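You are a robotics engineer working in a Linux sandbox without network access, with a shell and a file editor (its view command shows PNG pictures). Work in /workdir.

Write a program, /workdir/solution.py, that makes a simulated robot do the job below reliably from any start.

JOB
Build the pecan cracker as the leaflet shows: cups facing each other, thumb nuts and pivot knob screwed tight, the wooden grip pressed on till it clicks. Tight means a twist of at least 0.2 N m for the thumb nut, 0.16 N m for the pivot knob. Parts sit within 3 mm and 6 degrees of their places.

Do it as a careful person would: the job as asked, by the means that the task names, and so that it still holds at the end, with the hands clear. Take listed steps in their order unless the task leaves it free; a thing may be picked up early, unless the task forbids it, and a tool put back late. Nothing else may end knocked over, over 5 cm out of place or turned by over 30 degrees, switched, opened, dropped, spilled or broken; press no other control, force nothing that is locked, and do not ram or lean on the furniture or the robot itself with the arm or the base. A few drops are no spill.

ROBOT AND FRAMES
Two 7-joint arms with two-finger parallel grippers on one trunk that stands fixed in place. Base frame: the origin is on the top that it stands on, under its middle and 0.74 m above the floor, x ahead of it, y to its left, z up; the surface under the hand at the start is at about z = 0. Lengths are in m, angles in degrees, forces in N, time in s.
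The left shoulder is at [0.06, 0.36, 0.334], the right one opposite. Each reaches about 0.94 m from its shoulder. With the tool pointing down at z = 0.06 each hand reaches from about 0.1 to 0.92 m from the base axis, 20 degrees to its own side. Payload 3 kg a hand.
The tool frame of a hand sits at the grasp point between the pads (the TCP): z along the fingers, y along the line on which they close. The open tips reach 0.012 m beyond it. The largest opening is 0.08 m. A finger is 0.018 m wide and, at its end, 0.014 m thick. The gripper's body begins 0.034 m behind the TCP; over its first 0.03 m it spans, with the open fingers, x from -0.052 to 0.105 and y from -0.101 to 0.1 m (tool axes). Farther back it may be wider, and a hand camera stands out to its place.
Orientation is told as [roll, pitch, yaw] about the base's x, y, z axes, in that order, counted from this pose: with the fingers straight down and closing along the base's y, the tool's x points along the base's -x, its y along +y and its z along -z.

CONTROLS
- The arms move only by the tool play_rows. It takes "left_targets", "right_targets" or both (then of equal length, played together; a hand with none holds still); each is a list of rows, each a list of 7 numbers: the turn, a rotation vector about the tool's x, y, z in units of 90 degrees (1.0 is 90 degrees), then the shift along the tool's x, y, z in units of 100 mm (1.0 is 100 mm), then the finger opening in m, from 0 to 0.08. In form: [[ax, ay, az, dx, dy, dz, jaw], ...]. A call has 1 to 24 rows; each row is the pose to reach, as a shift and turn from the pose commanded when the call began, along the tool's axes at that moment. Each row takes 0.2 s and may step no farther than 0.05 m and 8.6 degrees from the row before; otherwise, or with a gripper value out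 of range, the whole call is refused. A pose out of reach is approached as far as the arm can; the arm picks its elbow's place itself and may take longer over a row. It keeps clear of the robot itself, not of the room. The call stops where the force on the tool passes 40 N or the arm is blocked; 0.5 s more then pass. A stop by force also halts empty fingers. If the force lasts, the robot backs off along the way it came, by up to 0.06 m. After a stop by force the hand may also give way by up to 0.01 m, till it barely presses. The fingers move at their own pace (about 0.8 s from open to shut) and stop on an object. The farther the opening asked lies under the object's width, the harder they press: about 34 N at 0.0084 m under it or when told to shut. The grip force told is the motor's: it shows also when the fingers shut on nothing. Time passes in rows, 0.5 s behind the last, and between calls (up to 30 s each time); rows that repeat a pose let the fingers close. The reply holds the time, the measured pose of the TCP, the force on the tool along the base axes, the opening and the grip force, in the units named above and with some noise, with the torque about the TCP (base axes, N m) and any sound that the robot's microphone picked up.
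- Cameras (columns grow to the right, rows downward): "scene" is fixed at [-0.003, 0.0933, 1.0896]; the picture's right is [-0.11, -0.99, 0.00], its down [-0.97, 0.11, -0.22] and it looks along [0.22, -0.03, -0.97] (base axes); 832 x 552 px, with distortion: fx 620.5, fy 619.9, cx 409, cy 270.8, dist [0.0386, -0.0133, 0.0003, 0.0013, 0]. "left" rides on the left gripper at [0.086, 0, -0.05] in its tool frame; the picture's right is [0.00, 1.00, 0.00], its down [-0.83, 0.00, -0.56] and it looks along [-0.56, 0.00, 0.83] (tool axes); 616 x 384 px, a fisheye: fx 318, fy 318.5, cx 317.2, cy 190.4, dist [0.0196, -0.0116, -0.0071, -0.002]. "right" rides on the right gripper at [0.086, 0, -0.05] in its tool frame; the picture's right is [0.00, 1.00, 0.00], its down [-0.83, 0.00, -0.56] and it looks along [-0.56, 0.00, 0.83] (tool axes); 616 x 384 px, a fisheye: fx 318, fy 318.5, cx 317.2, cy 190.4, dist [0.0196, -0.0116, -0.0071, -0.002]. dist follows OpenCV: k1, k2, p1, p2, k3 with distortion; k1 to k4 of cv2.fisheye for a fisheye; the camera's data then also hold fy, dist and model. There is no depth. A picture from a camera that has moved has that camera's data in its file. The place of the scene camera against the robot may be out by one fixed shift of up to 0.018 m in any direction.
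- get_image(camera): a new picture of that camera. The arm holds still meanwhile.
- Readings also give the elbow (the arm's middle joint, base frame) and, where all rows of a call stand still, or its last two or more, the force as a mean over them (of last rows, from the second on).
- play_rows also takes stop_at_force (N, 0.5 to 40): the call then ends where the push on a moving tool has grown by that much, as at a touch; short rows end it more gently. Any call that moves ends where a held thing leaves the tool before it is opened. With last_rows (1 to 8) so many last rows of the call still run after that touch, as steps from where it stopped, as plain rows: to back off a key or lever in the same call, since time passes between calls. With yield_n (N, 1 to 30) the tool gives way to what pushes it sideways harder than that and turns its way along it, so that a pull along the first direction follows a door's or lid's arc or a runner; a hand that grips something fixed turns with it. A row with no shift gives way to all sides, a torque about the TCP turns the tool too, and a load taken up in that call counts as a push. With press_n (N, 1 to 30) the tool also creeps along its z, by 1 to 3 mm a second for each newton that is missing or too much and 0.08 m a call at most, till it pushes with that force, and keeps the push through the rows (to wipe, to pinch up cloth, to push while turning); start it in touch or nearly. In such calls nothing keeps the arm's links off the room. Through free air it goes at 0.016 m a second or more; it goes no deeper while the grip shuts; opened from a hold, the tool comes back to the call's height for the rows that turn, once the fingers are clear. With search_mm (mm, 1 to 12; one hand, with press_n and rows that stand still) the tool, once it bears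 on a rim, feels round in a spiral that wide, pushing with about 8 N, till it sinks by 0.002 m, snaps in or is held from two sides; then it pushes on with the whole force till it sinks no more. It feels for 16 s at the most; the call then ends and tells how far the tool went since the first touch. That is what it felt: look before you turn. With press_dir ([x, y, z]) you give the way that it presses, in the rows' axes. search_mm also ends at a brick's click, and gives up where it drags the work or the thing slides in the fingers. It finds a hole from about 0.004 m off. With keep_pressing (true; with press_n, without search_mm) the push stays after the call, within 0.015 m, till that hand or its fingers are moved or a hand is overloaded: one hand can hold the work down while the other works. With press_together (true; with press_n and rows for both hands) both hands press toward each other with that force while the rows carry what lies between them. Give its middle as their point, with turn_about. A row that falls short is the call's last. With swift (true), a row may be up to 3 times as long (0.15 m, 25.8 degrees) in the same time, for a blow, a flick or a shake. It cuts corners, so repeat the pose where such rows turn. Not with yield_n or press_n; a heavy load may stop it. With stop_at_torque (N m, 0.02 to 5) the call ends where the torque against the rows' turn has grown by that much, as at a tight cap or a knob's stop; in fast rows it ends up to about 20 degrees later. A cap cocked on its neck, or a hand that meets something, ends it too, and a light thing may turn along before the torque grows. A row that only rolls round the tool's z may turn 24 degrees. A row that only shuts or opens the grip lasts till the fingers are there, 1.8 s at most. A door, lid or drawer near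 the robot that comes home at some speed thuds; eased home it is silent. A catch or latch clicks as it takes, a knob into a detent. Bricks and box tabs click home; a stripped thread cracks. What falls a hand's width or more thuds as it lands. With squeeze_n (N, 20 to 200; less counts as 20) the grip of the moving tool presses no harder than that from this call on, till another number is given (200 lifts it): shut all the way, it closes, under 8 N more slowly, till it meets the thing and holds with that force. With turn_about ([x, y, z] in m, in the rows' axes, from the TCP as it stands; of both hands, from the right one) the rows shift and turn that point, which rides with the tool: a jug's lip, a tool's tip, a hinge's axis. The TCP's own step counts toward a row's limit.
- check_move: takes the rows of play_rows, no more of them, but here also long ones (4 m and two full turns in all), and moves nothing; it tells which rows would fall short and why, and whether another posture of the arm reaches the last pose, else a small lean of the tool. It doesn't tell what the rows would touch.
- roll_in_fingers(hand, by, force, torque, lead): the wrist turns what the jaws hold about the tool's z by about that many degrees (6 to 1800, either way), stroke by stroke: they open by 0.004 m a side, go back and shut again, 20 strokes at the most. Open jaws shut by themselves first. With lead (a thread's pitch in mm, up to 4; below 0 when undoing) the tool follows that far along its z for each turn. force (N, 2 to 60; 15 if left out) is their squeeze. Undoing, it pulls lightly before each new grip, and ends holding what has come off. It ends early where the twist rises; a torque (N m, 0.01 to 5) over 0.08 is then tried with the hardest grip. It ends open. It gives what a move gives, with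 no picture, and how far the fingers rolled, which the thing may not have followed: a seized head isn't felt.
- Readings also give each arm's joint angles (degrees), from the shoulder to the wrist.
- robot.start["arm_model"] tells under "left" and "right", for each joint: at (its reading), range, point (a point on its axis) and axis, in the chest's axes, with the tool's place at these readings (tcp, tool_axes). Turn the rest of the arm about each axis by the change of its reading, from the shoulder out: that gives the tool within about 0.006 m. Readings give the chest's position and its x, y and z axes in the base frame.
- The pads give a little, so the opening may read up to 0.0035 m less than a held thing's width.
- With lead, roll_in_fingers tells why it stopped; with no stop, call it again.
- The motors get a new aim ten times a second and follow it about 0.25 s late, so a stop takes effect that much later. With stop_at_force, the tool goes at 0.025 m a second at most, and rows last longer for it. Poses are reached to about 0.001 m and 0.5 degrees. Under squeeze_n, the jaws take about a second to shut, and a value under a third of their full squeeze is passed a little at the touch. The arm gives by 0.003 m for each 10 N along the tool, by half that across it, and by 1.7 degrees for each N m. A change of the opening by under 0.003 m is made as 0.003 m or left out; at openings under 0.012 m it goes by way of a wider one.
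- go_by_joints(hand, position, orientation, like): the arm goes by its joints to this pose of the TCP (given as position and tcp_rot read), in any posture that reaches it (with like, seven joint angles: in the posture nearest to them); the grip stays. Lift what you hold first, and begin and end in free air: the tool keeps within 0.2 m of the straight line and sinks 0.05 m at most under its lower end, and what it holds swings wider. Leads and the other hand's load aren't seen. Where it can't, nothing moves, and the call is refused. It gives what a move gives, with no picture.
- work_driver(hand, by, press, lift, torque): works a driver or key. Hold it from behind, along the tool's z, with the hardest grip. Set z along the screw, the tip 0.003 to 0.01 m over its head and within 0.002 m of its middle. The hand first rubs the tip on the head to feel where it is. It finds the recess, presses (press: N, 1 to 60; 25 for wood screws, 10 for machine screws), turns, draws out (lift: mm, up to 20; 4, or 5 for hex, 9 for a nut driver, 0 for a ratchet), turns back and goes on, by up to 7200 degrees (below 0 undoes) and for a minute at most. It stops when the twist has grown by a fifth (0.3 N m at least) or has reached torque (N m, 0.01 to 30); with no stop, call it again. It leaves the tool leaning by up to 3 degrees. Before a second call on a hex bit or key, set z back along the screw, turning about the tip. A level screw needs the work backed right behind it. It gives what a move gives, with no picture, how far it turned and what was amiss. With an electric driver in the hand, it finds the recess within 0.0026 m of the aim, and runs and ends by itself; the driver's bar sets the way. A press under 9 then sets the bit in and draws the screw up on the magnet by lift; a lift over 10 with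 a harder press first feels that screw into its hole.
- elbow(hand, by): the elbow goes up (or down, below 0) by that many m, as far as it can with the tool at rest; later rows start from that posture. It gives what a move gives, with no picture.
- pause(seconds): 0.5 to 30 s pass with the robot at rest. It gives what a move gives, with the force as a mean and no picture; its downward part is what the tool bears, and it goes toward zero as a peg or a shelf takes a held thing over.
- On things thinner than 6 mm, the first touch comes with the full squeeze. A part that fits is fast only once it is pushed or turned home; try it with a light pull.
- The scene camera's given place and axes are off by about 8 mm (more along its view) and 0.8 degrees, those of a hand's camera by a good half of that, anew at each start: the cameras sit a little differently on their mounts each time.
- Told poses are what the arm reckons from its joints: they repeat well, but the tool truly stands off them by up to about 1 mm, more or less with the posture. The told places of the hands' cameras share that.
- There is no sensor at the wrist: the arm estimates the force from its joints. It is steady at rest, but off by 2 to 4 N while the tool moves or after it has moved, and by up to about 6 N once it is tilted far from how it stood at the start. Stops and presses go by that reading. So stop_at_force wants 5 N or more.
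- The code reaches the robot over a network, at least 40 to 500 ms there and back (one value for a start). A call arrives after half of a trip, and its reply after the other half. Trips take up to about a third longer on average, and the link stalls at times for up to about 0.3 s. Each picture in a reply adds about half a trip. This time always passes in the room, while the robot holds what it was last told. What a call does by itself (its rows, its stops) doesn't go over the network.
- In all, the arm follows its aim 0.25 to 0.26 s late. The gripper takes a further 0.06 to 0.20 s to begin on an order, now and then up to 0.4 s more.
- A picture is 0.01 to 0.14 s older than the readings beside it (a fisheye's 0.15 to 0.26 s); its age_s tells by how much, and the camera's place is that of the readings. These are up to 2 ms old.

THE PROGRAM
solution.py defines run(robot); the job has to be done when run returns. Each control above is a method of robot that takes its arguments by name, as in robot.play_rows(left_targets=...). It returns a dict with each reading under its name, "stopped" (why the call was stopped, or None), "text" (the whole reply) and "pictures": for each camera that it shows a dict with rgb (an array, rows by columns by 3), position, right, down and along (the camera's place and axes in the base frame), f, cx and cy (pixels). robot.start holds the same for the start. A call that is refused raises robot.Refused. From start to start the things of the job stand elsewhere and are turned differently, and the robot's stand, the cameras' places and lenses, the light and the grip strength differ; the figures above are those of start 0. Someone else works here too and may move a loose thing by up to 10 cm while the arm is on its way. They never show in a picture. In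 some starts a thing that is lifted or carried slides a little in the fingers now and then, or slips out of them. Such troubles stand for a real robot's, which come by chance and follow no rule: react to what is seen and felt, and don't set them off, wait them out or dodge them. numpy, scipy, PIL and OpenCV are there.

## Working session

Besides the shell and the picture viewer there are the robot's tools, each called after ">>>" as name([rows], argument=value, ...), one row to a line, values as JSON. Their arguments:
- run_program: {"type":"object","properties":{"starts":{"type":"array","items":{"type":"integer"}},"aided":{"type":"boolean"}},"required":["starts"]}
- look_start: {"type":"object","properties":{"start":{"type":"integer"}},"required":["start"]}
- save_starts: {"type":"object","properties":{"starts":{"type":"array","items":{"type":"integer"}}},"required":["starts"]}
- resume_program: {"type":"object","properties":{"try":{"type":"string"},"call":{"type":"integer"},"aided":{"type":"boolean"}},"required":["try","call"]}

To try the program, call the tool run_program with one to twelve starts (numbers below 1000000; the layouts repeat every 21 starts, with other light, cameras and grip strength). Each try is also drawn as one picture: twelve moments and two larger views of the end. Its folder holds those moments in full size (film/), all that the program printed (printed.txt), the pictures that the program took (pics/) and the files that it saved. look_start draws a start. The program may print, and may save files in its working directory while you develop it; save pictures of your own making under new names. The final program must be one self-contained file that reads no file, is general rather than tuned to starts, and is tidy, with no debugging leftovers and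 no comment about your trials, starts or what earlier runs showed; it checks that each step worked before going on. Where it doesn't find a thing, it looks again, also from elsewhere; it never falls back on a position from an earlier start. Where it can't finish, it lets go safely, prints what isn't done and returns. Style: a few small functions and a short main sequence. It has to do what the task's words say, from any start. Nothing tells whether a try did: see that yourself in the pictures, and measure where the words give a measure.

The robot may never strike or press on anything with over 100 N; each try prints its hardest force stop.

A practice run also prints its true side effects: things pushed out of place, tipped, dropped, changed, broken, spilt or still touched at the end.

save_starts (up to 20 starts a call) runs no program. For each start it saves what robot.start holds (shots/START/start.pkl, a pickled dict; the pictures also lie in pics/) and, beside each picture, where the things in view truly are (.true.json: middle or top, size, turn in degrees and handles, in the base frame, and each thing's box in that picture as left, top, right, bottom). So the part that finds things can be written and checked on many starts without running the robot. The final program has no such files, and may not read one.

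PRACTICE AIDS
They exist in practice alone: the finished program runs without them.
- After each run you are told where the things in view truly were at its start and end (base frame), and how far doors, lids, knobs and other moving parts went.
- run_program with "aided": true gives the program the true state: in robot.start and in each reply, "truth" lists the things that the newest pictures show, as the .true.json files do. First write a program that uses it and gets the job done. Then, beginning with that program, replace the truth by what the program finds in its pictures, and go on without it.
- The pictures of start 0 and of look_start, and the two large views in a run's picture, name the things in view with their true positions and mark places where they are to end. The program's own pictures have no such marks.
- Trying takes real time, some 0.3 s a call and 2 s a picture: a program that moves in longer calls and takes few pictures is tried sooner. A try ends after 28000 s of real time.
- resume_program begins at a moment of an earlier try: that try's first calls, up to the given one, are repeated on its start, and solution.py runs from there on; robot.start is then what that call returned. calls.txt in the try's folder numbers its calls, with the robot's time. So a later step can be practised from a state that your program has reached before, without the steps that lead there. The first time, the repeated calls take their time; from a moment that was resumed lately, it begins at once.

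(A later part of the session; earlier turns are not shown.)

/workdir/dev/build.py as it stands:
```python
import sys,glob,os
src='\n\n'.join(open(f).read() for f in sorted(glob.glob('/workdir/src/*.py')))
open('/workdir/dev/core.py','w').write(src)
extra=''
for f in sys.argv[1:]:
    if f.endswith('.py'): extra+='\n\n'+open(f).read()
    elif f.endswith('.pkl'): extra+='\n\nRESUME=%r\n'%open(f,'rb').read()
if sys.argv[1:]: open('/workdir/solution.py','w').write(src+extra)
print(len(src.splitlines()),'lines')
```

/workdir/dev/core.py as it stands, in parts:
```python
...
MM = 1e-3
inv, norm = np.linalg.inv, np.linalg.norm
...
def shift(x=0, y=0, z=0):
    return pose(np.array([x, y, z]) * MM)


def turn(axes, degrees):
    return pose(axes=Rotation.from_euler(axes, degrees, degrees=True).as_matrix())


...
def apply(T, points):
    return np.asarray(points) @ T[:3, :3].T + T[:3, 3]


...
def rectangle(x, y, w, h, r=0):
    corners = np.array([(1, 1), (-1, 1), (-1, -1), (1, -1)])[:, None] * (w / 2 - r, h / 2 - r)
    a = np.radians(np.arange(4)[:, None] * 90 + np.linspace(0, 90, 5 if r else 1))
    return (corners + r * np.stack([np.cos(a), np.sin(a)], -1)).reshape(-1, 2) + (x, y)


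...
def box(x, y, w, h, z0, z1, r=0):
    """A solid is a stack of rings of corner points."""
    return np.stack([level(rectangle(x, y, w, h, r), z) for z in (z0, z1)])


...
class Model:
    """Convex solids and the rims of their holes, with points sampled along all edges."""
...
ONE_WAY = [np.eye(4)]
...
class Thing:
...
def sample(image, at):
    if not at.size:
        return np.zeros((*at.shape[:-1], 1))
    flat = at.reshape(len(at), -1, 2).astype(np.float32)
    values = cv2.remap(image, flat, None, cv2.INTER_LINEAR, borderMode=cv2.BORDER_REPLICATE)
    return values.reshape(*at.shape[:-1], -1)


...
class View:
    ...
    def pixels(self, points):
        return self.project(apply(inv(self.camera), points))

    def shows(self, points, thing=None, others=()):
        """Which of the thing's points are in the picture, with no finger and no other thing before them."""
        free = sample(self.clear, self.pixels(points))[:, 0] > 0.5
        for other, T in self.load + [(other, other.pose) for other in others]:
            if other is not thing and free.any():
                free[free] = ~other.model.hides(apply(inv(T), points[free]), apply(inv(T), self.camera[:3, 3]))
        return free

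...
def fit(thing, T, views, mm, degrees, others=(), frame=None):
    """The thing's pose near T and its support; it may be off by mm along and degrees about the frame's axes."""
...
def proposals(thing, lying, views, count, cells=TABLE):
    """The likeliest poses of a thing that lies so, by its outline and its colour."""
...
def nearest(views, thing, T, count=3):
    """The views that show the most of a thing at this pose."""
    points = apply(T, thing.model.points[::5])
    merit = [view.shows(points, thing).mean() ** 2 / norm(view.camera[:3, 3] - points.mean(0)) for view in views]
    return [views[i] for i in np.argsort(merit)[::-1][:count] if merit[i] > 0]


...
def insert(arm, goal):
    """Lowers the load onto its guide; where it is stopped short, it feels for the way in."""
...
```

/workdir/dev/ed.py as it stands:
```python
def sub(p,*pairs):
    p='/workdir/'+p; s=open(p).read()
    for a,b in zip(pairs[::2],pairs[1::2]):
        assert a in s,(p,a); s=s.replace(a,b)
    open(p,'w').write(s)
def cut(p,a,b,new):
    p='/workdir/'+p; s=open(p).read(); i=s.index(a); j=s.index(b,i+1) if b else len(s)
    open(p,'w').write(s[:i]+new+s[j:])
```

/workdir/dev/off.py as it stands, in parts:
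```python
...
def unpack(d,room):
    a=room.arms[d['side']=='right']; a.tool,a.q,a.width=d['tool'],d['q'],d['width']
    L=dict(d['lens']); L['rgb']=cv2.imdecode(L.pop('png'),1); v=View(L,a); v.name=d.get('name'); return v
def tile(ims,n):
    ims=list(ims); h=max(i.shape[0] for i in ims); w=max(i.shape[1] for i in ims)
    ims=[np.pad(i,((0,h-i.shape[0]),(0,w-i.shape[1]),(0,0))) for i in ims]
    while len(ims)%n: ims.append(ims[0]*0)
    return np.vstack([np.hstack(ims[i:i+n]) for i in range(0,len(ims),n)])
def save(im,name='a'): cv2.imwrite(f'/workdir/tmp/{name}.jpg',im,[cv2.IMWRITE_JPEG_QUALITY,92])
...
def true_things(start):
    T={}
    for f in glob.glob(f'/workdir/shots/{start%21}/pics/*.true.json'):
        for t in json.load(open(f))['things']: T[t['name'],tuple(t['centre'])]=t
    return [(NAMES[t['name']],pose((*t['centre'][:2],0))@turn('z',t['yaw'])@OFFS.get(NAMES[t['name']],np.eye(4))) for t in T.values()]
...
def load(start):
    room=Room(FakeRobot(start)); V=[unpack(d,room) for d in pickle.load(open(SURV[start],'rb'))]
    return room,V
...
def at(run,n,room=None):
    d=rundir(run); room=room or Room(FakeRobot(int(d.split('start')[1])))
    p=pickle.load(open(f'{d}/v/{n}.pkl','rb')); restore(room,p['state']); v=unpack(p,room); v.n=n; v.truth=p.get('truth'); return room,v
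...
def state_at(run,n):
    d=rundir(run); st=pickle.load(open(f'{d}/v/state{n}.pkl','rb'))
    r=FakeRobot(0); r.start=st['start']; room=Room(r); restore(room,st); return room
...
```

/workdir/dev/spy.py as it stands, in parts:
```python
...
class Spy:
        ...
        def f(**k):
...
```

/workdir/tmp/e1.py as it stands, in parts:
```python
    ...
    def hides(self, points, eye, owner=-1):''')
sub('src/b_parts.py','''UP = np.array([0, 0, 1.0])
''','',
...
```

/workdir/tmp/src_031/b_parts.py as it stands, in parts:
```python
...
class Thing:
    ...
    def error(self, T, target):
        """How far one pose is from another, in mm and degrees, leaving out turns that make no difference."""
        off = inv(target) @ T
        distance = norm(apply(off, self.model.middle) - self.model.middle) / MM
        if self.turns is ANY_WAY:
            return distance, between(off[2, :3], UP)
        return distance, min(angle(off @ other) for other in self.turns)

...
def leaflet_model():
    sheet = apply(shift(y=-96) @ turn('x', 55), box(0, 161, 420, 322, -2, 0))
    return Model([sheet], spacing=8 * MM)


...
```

View /workdir/tmp/b.jpg

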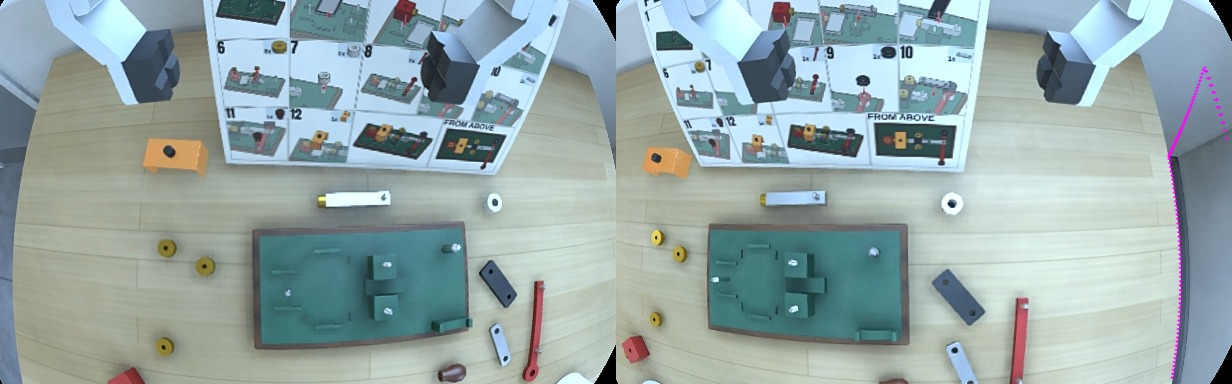

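```bash
cd /workdir && sed -n 1,215p src/c_vision.py; sed -n '/^def nearest/,$p' src/c_vision.py
```

```text
# ---------------------------------------------------------------- seeing

COLOURS = {'steel': ((-0.17, 0.27, 0.1), (0.08, 0.11, 0.45)), 'white': ((-0.13, 0.2, 0.3), (0.08, 0.1, 0.4)),
           'black': ((-0.17, 0.3, -0.9), (0.1, 0.14, 0.4)), 'brown': ((0.19, 0.14, -0.75), (0.14, 0.13, 0.45)),
           'red': ((0.8, 0.21, -0.7), (0.3, 0.2, 0.5)), 'orange': ((0.37, -0.35, -0.1), (0.16, 0.22, 0.5)),
           'brass': ((0.06, -0.7, -0.15), (0.14, 0.28, 0.6)), 'green': ((-0.55, 0.13, -0.4), (0.2, 0.2, 0.7))}
CORNERS = np.array(list(itertools.product((-1, 1), repeat=3)))
CELL = 2 * MM
TABLE = CELL * np.stack(np.meshgrid(np.arange(-60, 392), np.arange(-344, 344)), -1)


def edge_field(image):
    """Per pixel the gradient's doubled angle as a vector, of length near 1 on a clear edge."""
    gx, gy = (cv2.Sobel(image, -1, *order, scale=1 / 8) for order in ((1, 0), (0, 1)))
    xx, yy, xy = (cv2.transform(g, np.ones((1, 3))) for g in (gx * gx, gy * gy, gx * gy))
    return np.dstack([xx - yy, 2 * xy]) / (xx + yy + 30)[..., None]


def doubled(normals):
    return np.c_[normals[:, 0] ** 2 - normals[:, 1] ** 2, 2 * normals[:, 0] * normals[:, 1]]


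def sample(image, at):
    if not at.size:
        return np.zeros((*at.shape[:-1], 1))
    flat = at.reshape(len(at), -1, 2).astype(np.float32)
    values = cv2.remap(image, flat, None, cv2.INTER_LINEAR, borderMode=cv2.BORDER_REPLICATE)
    return values.reshape(*at.shape[:-1], -1)


def tones(image):
    """Per pixel how much redder, bluer and brighter it is than the wooden table, on a log scale."""
    r, g, b = np.log(image + 4).transpose(2, 0, 1)
    tone = np.dstack([r - g, b - g, g])
    wood = (abs(r - g - 0.18) < 0.11) & (abs(b - g + 0.25) < 0.17) & (g > 4)
    return tone - np.median(tone[wood if wood.any() else ~wood], 0)


def likeness(tone, colour):
    middle, spread = np.float32(COLOURS[colour])
    return np.exp(-0.5 * (((tone - middle) / spread) ** 2).sum(-1) ** 2 / 4)


class View:
    """A picture from a hand camera."""

    def __init__(self, picture, arm):
        self.lens, self.arm, self.tool = picture, arm, arm.tool
        axes = np.c_[picture['right'], picture['down'], picture['along']]
        self.told = pose(picture['position'], Rotation.from_matrix(axes).as_matrix())
        self.image = cv2.GaussianBlur(picture['rgb'].astype(np.float32), (0, 0), 0.6)
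        self.edges, self.tones = edge_field(self.image), tones(self.image)
        self.load = [(arm.load, arm.tool @ arm.held)] if arm.load else []
        lens = cv2.circle(np.zeros(self.image.shape[:2], np.float32), (int(picture['cx']), int(picture['cy'])),
                          int(picture['f']), 1, -1)
        self.clear = np.pad(lens[4:-4, 4:-4], 4)
        for middle, half in zip(*np.array(hand_boxes(arm.width))[:, -6:]):
            corners = self.pixels(apply(self.tool, middle + (half + MM) * CORNERS))
            cv2.fillConvexPoly(self.clear, cv2.convexHull(corners.astype(np.int32)), 0)

    @property
    def camera(self):
        return self.told @ self.arm.mount

    def project(self, local):
        """The pixels of points that are given in the camera's frame."""
        lens, r = self.lens, np.hypot(local[..., 0], local[..., 1]) + 1e-9
        t = np.minimum(np.arctan2(r, local[..., 2]), 1.3)
        scale = t * np.polyval([*lens['dist'][::-1], 1], t * t) / r
        return local[..., :2] * scale[..., None] * (lens['f'], lens['fy']) + (lens['cx'], lens['cy'])

    def pixels(self, points):
        return self.project(apply(inv(self.camera), points))

    def shows(self, points, thing=None, others=()):
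        """Which of the thing's points are in the picture, with no finger and no other thing before them."""
        free = sample(self.clear, self.pixels(points))[:, 0] > 0.5
        for other, T in self.load + [(other, other.pose) for other in others]:
            if other is not thing and free.any():
                free[free] = ~other.model.hides(apply(inv(T), points[free]), apply(inv(T), self.camera[:3, 3]))
        return free

    def stencil(self, colour):
        """The same view with nothing but the patches of one colour in it."""
        view = copy.copy(self)
        patches = likeness(cv2.GaussianBlur(self.tones, (0, 0), 1), colour) > 0.2
        view.image = cv2.GaussianBlur(np.dstack([patches] * 3) * np.float32(100), (0, 0), 1)
        view.edges = edge_field(view.image)
        return view


class Outline:
    """The edges of a thing as they should appear in a view; place(x) is its pose in the camera's frame."""

    def __init__(self, view, thing, place, x, others):
        model, C = thing.model, place(x)
        i = model.visible(inv(C)[:3, 3])
        i = i[view.shows(apply(view.camera @ C, model.probes[i]), thing, others)]
        self.view, self.at = view, view.project(apply(C, model.points[i]))
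        along = view.project(apply(C, model.points[i] + model.tangents[i] * model.length[i, None])) - self.at
        self.normals = unit(along)[:, ::-1] * (1, -1)
        # Edges on which a solid stands are blurred by shadows and mirror images, so they count less.
        self.weights = np.minimum(norm(along, axis=1), 6) * np.where(model.feet(-(view.camera @ C)[2, :3])[i], 0.2, 1)
        self.slopes = np.stack([view.project(apply(place(x + step), model.points[i])) - self.at
                                for step in 1e-6 * np.eye(len(x))], -1) / 1e-6

    def scores(self, changes, blur=0):
        """How many pixels of edge would be borne out after each of the changes to x."""
        edges = cv2.GaussianBlur(self.view.edges, (0, 0), blur) if blur > 0.5 else self.view.edges
        at = self.at + (changes @ self.slopes.reshape(-1, changes.shape[1]).T).reshape(len(changes), -1, 2)
        return sample(edges, at).reshape(len(changes), -1) @ (doubled(self.normals) * self.weights[:, None]).ravel()

    def offsets(self, reach):
        """How far along their normals the nearest edges in the picture lie, and how clear these are."""
        steps, tangents = np.arange(-reach - 1, reach + 1.1, 0.5), self.normals[:, ::-1] * (1, -1)
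        across = self.at[:, None] + self.normals[:, None] * steps[:, None]
        profile = sum(sample(self.view.image, across + k * tangents[:, None]) for k in (-1, 0, 1)) / 3
        rise = norm(profile[:, 2:] - profile[:, :-2], axis=-1)
        before, here, after, steps = rise[:, :-2], rise[:, 1:-1], rise[:, 2:], steps[2:-2]
        merit = ((here >= before) & (here > after)) * np.minimum(here, 25) * np.exp(-(steps / reach) ** 2)
        best = np.arange(len(merit)), merit.argmax(1)
        a, b, c = before[best], here[best], after[best]
        return (steps[best[1]] + 0.25 * np.clip((a - c) / (a - 2 * b + c - 1e-9), -1, 1),
                np.clip((b - 2.5) / 8, 0, 1) * (merit[best] > 0))


def scatter_search(outlines, spread):
    """The change that fits best among random ones of this spread, narrowed down in rounds."""
    random, best = np.random.default_rng(0), np.zeros((1, len(spread)))
    pixels = np.median(np.concatenate([norm(o.slopes * spread, axis=(1, 2)) for o in outlines]))
    for scale, count in ((1, 2000), (0.3, 40), (0.1, 30)):
        changes = (best[:, None] + scale * spread * random.normal(size=(len(best), count, len(spread))))
        changes = np.vstack([best, *changes])
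        scores = sum(o.scores(changes, 0.12 * scale * pixels) for o in outlines)
        best = changes[np.argsort(-scores * (1 - 0.01 * ((changes / spread) ** 2).sum(1)))[:20]]
    return best[0]


def align(thing, views, place, spread, others=(), reaches=(3, 3, 2, 2), search=True):
    """Fits x so that place(view, x) puts the thing's edges on those of the views.

    Returns x, which is taken to be within about the spread, and the share of the edges that are borne out.
    """
    def outlines():
        found = [Outline(view, thing, lambda y: place(view, y), x, others) for view in views]
        return [o for o in found if len(o.at)]

    x = np.zeros(len(spread))
    seen = outlines()
    if search and seen:
        x = scatter_search(seen, spread)
    for reach in reaches:
        seen = outlines()
        if not seen:
            return x, 0
        J = np.vstack([(o.slopes * o.normals[..., None]).sum(1) for o in seen])
        offsets, clear = np.hstack([o.offsets(reach) for o in seen])
        weights, change = 0.15 * clear * np.concatenate([o.weights for o in seen]), 0 * x
        for softness in (0.6, 0.4, 0.3, 0.25, 0.25):
            w = weights / (1 + ((J @ change - offsets) / (softness * reach)) ** 2) ** 2
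            change = np.linalg.solve(J.T @ (J * w[:, None]) + np.diag(spread ** -2), J.T @ (w * offsets) - x / spread ** 2)
        x = x + change
    return x, sum(o.scores(change[None])[0] for o in seen) / (sum(o.weights.sum() for o in seen) + 20)


def spread_of(mm, degrees):
    return np.r_[np.ones(3) * mm * MM, np.radians(np.ones(3) * degrees)] + 1e-7


def fit(thing, T, views, mm, degrees, others=(), frame=None):
    """The thing's pose near T and its support; it may be off by mm along and degrees about the frame's axes."""
    frame = pose(apply(T, thing.model.middle)) if frame is None else frame
    rest = inv(frame) @ T
    if thing.turns is ANY_WAY:
        degrees = np.multiply(degrees, abs(rest[:3, 2]) < 0.9)
    x, support = align(thing, views, lambda view, x: inv(view.camera) @ frame @ nudge(x) @ rest,
                       spread_of(mm, degrees), others)
    return frame @ nudge(x) @ rest, support


def patch(point, reach):
    """The cells of the table within so many m of a point."""
    (i, j), k = np.clip(np.int32((point[:2] - TABLE[0, 0]) / CELL / 4), 0, (112, 171)), int(reach / CELL / 4)
    return TABLE[4 * max(j - k, 0):4 * (j + k), 4 * max(i - k, 0):4 * (i + k)]


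def mosaic(views, cells, z):
    """The edge field and the tones over the cells at height z, as a blend of the views."""
    coarse = cv2.resize(cells, None, fx=0.25, fy=0.25)
    points, total, weights = np.dstack([coarse, np.full(coarse.shape[:2], z)]), 0, 1e-3
    for view in views:
        at = cv2.resize(np.float32(view.pixels(points)), None, fx=4, fy=4)
        weight = cv2.resize(np.float32(unit(points - view.camera[:3, 3])[..., 2] ** 6), None, fx=4, fy=4)
        weight = sample(view.clear, at) * weight[..., None]
        total = total + weight * np.dstack([edge_field(sample(view.image, at)), sample(view.tones, at)])
        weights = weights + weight
    return total / weights


def top_outline(thing, lying):
    """The height of the thing's main outline from above, with its points, directions and outward normals."""
    model = thing.model
    i = model.visible(apply(inv(lying), 10 * UP))
    z = apply(lying, model.points[i])[:, 2]
    height = max(z[z < z.min() + 0.06], key=lambda h: model.length[i][abs(z - h) < 2 * MM].sum())
    i = i[abs(z - height) < 8 * MM]
    flat = [v @ lying[:2, :3].T for v in (model.tangents[i], model.n1[i] + model.n2[i])]
    return height, apply(lying, model.points[i])[:, :2], unit(flat[0]), unit(flat[1])


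def proposals(thing, lying, views, count, cells=TABLE):
    """The likeliest poses of a thing that lies so, by its outline and its colour."""
    height, points, tangents, outward = top_outline(thing, lying)
    layers = mosaic(views, cells, height)
    layers = np.dstack([layers[..., :2], likeness(layers[..., 2:], thing.colour.split()[0])])
def nearest(views, thing, T, count=3):
    """The views that show the most of a thing at this pose."""
    points = apply(T, thing.model.points[::5])
    merit = [view.shows(points, thing).mean() ** 2 / norm(view.camera[:3, 3] - points.mean(0)) for view in views]
    return [views[i] for i in np.argsort(merit)[::-1][:count] if merit[i] > 0]


def hue_match(thing, T, views, others=()):
    """How well the colours just inside the thing's edges are its own, from 0 to 1."""
    model, colours = thing.model, thing.colour.split()
    shares = {}
    for view in views:
        i = model.visible(apply(inv(T), view.camera[:3, 3]))
        i = i[view.shows(apply(T, model.probes[i]), thing, others)]
        for solid, colour in enumerate(colours):
            k = i[model.owner[i] == solid]
            if len(k) > 5:
                inside = apply(T, model.points[k] - 2.5 * MM * unit(model.n1[k] + model.n2[k]))
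                share = likeness(sample(view.tones, view.pixels(inside)), colour).mean()
                shares[solid] = max(shares.get(solid, 0), min(1, 2.5 * share))
    return np.mean(list(shares.values()) or 0)


def support_of(thing, T, views, others=()):
    """The share of the thing's edges that the views bear out."""
    return align(thing, views, lambda view, x: inv(view.camera) @ nudge(x) @ T, spread_of(0.1, 0), others, (2,), False)[1]


def merit_of(thing, T, views, others=()):
    return support_of(thing, T, views, others) * (0.4 + 0.6 * hue_match(thing, T, views, others))
```

```bash
cd /workdir && cat > dev/t41.py <<'E'
from off import *
def first_views(d,k=2):
    run=os.path.basename(d); ns=sorted(int(os.path.basename(f)[:-4]) for f in glob.glob(d+'/v/[0-9]*'))
    room,v=at(run,ns[0]); V=[v]+[unpack(pickle.load(open(f'{d}/v/{n}.pkl','rb')),room) for n in ns[1:k]]
    return room,V
RUNS=sorted(glob.glob('/workdir/runs/03[26]_*')+glob.glob('/workdir/runs/02[79]_*'))
def truth(d): return [T for n,T in true_things(int(d.split('start')[1])) if n=='leaflet'][0]
if __name__=='__main__':
    ims=[]
    for run in ('036_start123','036_start132','036_start125'):
        d='/workdir/runs/'+run; room,V=first_views(d); T=truth(d)
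        s=state_at(run,sorted(int(f.split('state')[1][:-4]) for f in glob.glob(d+'/v/state*'))[0]); room.arms[0].mount=s.arms[0].mount
        X,Y=np.meshgrid(np.arange(-260,260.),np.arange(340,-30,-1.))
        for v in V:
            pts=apply(T@shift(y=-96)@turn('x',55),np.stack([X,Y,0*X],-1)*MM)
            im=sample(v.lens['rgb'][:,:,::-1].copy(),v.pixels(pts)).copy()
            cv2.rectangle(im,(50,18),(470,340),(255,0,255),1); ims.append(im)
    save(tile(ims,2),'b')
E
cd dev; python3 t41.py
```

```text
(no output)
```

View /workdir/tmp/b.jpg

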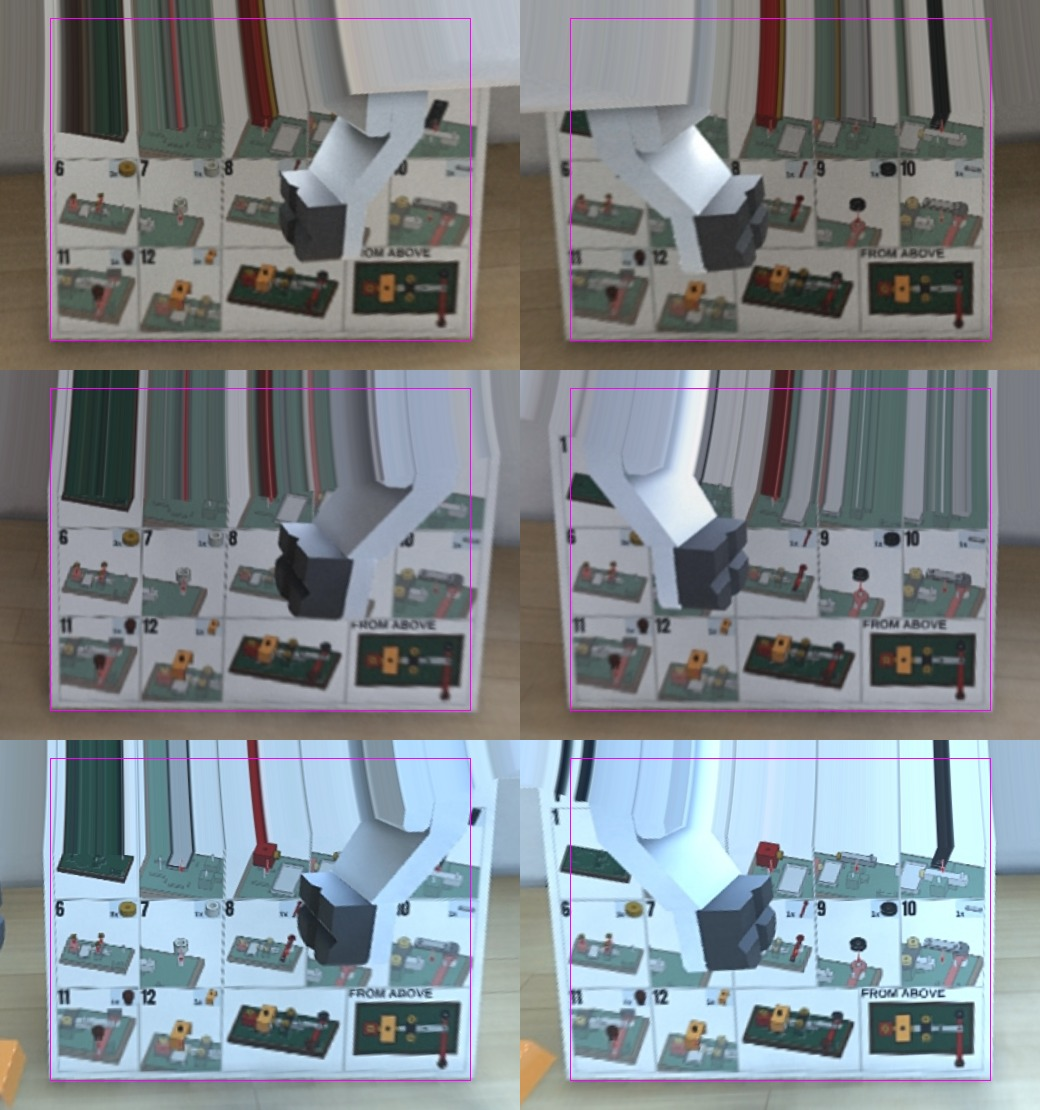

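```bash
cd /workdir && python3 - <<'E'
import json,glob
for st in (0,6,18,20,11):
    for f in glob.glob(f'/workdir/shots/{st}/pics/*scene*.true.json'):
        for t in json.load(open(f))['things']:
            if t['name']=='leaflet': print(st,t)
E
cat > dev/t42.py <<'E'
from t41 import *
ims=[]
for run in ('036_start123','036_start132','036_start125','036_start119'):
    d='/workdir/runs/'+run; T=truth(d)
    s=state_at(run,sorted(int(f.split('state')[1][:-4]) for f in glob.glob(d+'/v/state*'))[0])
    ns=sorted(int(os.path.basename(f)[:-4]) for f in glob.glob(d+'/v/[0-9]*'))[:22]
    V=[unpack(pickle.load(open(f'{d}/v/{n}.pkl','rb')),s) for n in ns]
    out=[]
    for slope in (55,58,60,62,64,66,68):
        for w in (420,428):
            th=Thing('l',Model([apply(shift(y=-96)@turn('x',slope),box(0,133/np.sin(np.radians(slope)),w,266/np.sin(np.radians(slope)),-2,0))],spacing=8*MM),'white',ONE_WAY)
            R,sup=fit(th,T,V,(3,3,0),(0,0,.5)); out.append('%d/%d %.2f %s'%(slope,w,sup,((inv(T)@R)[:2,3]*1e3).round()))
    print(run,*out,sep=' | ')
E
cd dev; python3 t42.py
```

```text
0 {'name': 'leaflet', 'centre': [0.631, 0.02, 0.133], 'size': [0.42, 0.193, 0.265], 'yaw': -90.0, 'tilt': 0, 'foot_top_z': [0.0, 0.265], 'box': [273, -13, 534, 127]}
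6 {'name': 'leaflet', 'centre': [0.639, 0.022, 0.133], 'size': [0.42, 0.193, 0.265], 'yaw': -86.0, 'tilt': 0, 'foot_top_z': [0.0, 0.265], 'box': [251, -13, 493, 112]}
18 {'name': 'leaflet', 'centre': [0.637, 0.029, 0.133], 'size': [0.42, 0.193, 0.265], 'yaw': -95.0, 'tilt': 0, 'foot_top_z': [0.0, 0.265], 'box': [499, 47, 810, 334]}
20 {'name': 'leaflet', 'centre': [0.612, 0.038, 0.133], 'size': [0.42, 0.193, 0.265], 'yaw': -92.0, 'tilt': 0, 'foot_top_z': [0.0, 0.265], 'box': [196, 59, 411, 321]}
11 {'name': 'leaflet', 'centre': [0.627, -0.04, 0.133], 'size': [0.42, 0.193, 0.265], 'yaw': -92.0, 'tilt': 0, 'foot_top_z': [0.0, 0.265], 'box': [227, -14, 462, 179]}
036_start123 | 55/420 0.61 [-5.  2.] | 55/428 0.64 [-0.  2.] | 58/420 0.63 [-3.  2.] | 58/428 0.65 [1. 2.] | 60/420 0.67 [-2.  2.] | 60/428 0.68 [2. 2.] | 62/420 0.73 [-1.  2.] | 62/428 0.64 [2. 2.] | 64/420 0.70 [-0.  2.] | 64/428 0.60 [3. 2.] | 66/420 0.66 [-0.  2.] | 66/428 0.58 [4. 2.] | 68/420 0.61 [-0.  2.] | 68/428 0.55 [4. 2.]
036_start132 | 55/420 0.64 [-3.  2.] | 55/428 0.65 [2. 2.] | 58/420 0.67 [3. 2.] | 58/428 0.67 [-0.  2.] | 60/420 0.71 [3. 2.] | 60/428 0.68 [-1.  2.] | 62/420 0.76 [1. 2.] | 62/428 0.67 [-2.  2.] | 64/420 0.73 [1. 2.] | 64/428 0.66 [-3.  2.] | 66/420 0.70 [1. 2.] | 66/428 0.65 [-3.  2.] | 68/420 0.67 [0. 2.] | 68/428 0.62 [-3.  2.]
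036_start125 | 55/420 0.71 [-5.  2.] | 55/428 0.72 [0. 2.] | 58/420 0.70 [5. 2.] | 58/428 0.74 [1. 2.] | 60/420 0.71 [4. 2.] | 60/428 0.75 [0. 2.] | 62/420 0.75 [0. 2.] | 62/428 0.70 [-2.  2.] | 64/420 0.71 [1. 2.] | 64/428 0.65 [-3.  2.] | 66/420 0.67 [0. 2.] | 66/428 0.63 [-4.  2.] | 68/420 0.65 [-0.  2.] | 68/428 0.61 [-4.  2.]
036_start119 | 55/420 0.73 [0. 1.] | 55/428 0.75 [4. 1.] | 58/420 0.76 [-0.  1.] | 58/428 0.78 [4. 1.] | 60/420 0.78 [-0.  1.] | 60/428 0.81 [4. 1.] | 62/420 0.81 [0. 1.] | 62/428 0.79 [4. 1.] | 64/420 0.81 [0. 1.] | 64/428 0.77 [4. 1.] | 66/420 0.78 [0. 1.] | 66/428 0.75 [4. 1.] | 68/420 0.76 [0. 1.] | 68/428 0.73 [4. 1.]
```

```bash
cd /workdir && python3 - <<'E'
import sys; sys.path.insert(0,'dev')
from ed import *
sub('src/b_parts.py',"sheet = apply(shift(y=-96) @ turn('x', 55), box(0, 161, 420, 322, -2, 0))","sheet = apply(shift(y=-94) @ turn('x', 62), box(0, 150, 420, 300, -2, 0))")
E
python3 dev/build.py; cat > dev/t43.py <<'E'
from t41 import *
def printed(room,T,views):
    points=apply(T,room.skins[room.leaflet]); 
    busy=np.concatenate([norm(sample(v.edges,v.pixels(points[v.shows(points)])),axis=-1).ravel() for v in views])
    return busy.sum()/(len(busy)+100)
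for d in RUNS:
    room,V=first_views(d); T=truth(d); th=room.leaflet
    G=proposals(th,th.lying,V,8); out=[]
    for g in G:
        R,s=fit(th,g,nearest(V,th,g,2),(8,6,5),(0,0,2))
        out.append((s*printed(room,R,V),s,printed(room,R,V),th.error(R,T)[0]))
    good=[k for k,o in enumerate(out) if o[3]<25]; b=max(out); w=max([o for o in out if o[3]>60] or [(0,0,0,0)])
    print(os.path.basename(d)[4:],good,'best %.2f=%.2f*%.2f err %.0f'%b,'| wrong %.2f=%.2f*%.2f err %.0f'%w,flush=True)
E
cd dev; export OPENBLAS_NUM_THREADS=1; time python3 t43.py
```

```text
1866 lines
start1 [0, 2] best 0.44=0.93*0.47 err 10 | wrong 0.20=0.52*0.39 err 93
start11 [1, 4] best 0.43=0.91*0.47 err 4 | wrong 0.19=0.48*0.39 err 250
start12 [0, 2] best 0.44=0.86*0.52 err 8 | wrong 0.19=0.68*0.28 err 694
start14 [0, 1, 2] best 0.44=0.86*0.52 err 8 | wrong 0.27=0.60*0.45 err 93
start17 [0, 1, 3] best 0.38=0.82*0.46 err 7 | wrong 0.12=0.27*0.47 err 270
start19 [0, 1, 2] best 0.44=0.89*0.50 err 7 | wrong 0.16=0.35*0.46 err 66
start2 [0, 1] best 0.38=0.82*0.46 err 5 | wrong 0.14=0.36*0.40 err 74
start3 [0, 2] best 0.42=0.87*0.48 err 3 | wrong 0.14=0.34*0.41 err 73
start7 [0, 1, 2] best 0.42=0.86*0.50 err 6 | wrong 0.24=0.53*0.45 err 88
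start8 [0, 1] best 0.42=0.84*0.50 err 9 | wrong 0.17=0.37*0.45 err 68
start22 [0, 1] best 0.40=0.84*0.47 err 6 | wrong 0.18=0.45*0.40 err 93
start27 [0, 1] best 0.40=0.84*0.48 err 7 | wrong 0.14=0.70*0.21 err 690
start30 [0, 1, 2] best 0.46=0.94*0.49 err 10 | wrong 0.24=0.57*0.42 err 89
start32 [0, 1] best 0.41=0.89*0.47 err 6 | wrong 0.16=0.62*0.27 err 732
start33 [0, 1, 2] best 0.42=0.86*0.49 err 7 | wrong 0.19=0.44*0.43 err 84
start35 [0, 1, 2] best 0.45=0.90*0.50 err 7 | wrong 0.17=0.36*0.46 err 78
start36 [0, 1, 2] best 0.40=0.81*0.49 err 12 | wrong 0.16=0.68*0.24 err 676
start39 [0, 1, 2] best 0.42=0.87*0.48 err 6 | wrong 0.18=0.44*0.41 err 72
start40 [0, 1] best 0.46=0.90*0.51 err 12 | wrong 0.23=0.58*0.40 err 276
start41 [0, 1, 2] best 0.45=0.89*0.50 err 5 | wrong 0.27=0.62*0.44 err 86
start112 [0, 2] best 0.39=0.86*0.45 err 6 | wrong 0.16=0.68*0.24 err 523
start116 [0, 1] best 0.42=0.88*0.48 err 7 | wrong 0.24=0.57*0.42 err 83
start117 [0, 1, 2] best 0.42=0.87*0.49 err 14 | wrong 0.18=0.42*0.43 err 78
start118 [0, 1, 2] best 0.50=0.95*0.53 err 5 | wrong 0.11=0.60*0.18 err 761
start119 [0, 1] best 0.50=0.93*0.54 err 8 | wrong 0.28=0.59*0.47 err 81
start120 [0, 1] best 0.43=0.87*0.50 err 10 | wrong 0.16=0.41*0.40 err 94
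start121 [0, 1, 2] best 0.41=0.84*0.49 err 3 | wrong 0.21=0.53*0.39 err 137
start122 [0, 1, 2] best 0.46=0.91*0.51 err 11 | wrong 0.16=0.37*0.43 err 79
start123 [0, 1] best 0.41=0.83*0.49 err 8 | wrong 0.18=0.43*0.43 err 61
start124 [0, 1, 2] best 0.46=0.92*0.51 err 9 | wrong 0.21=0.51*0.42 err 227
start125 [] best 0.18=0.69*0.25 err 599 | wrong 0.18=0.69*0.25 err 599
start132 [0, 1, 2] best 0.43=0.89*0.48 err 3 | wrong 0.18=0.44*0.42 err 73
start133 [0, 1, 2] best 0.44=0.91*0.49 err 7 | wrong 0.16=0.37*0.44 err 78
real	2m18.585s
user	2m18.765s
sys	0m0.251s
```

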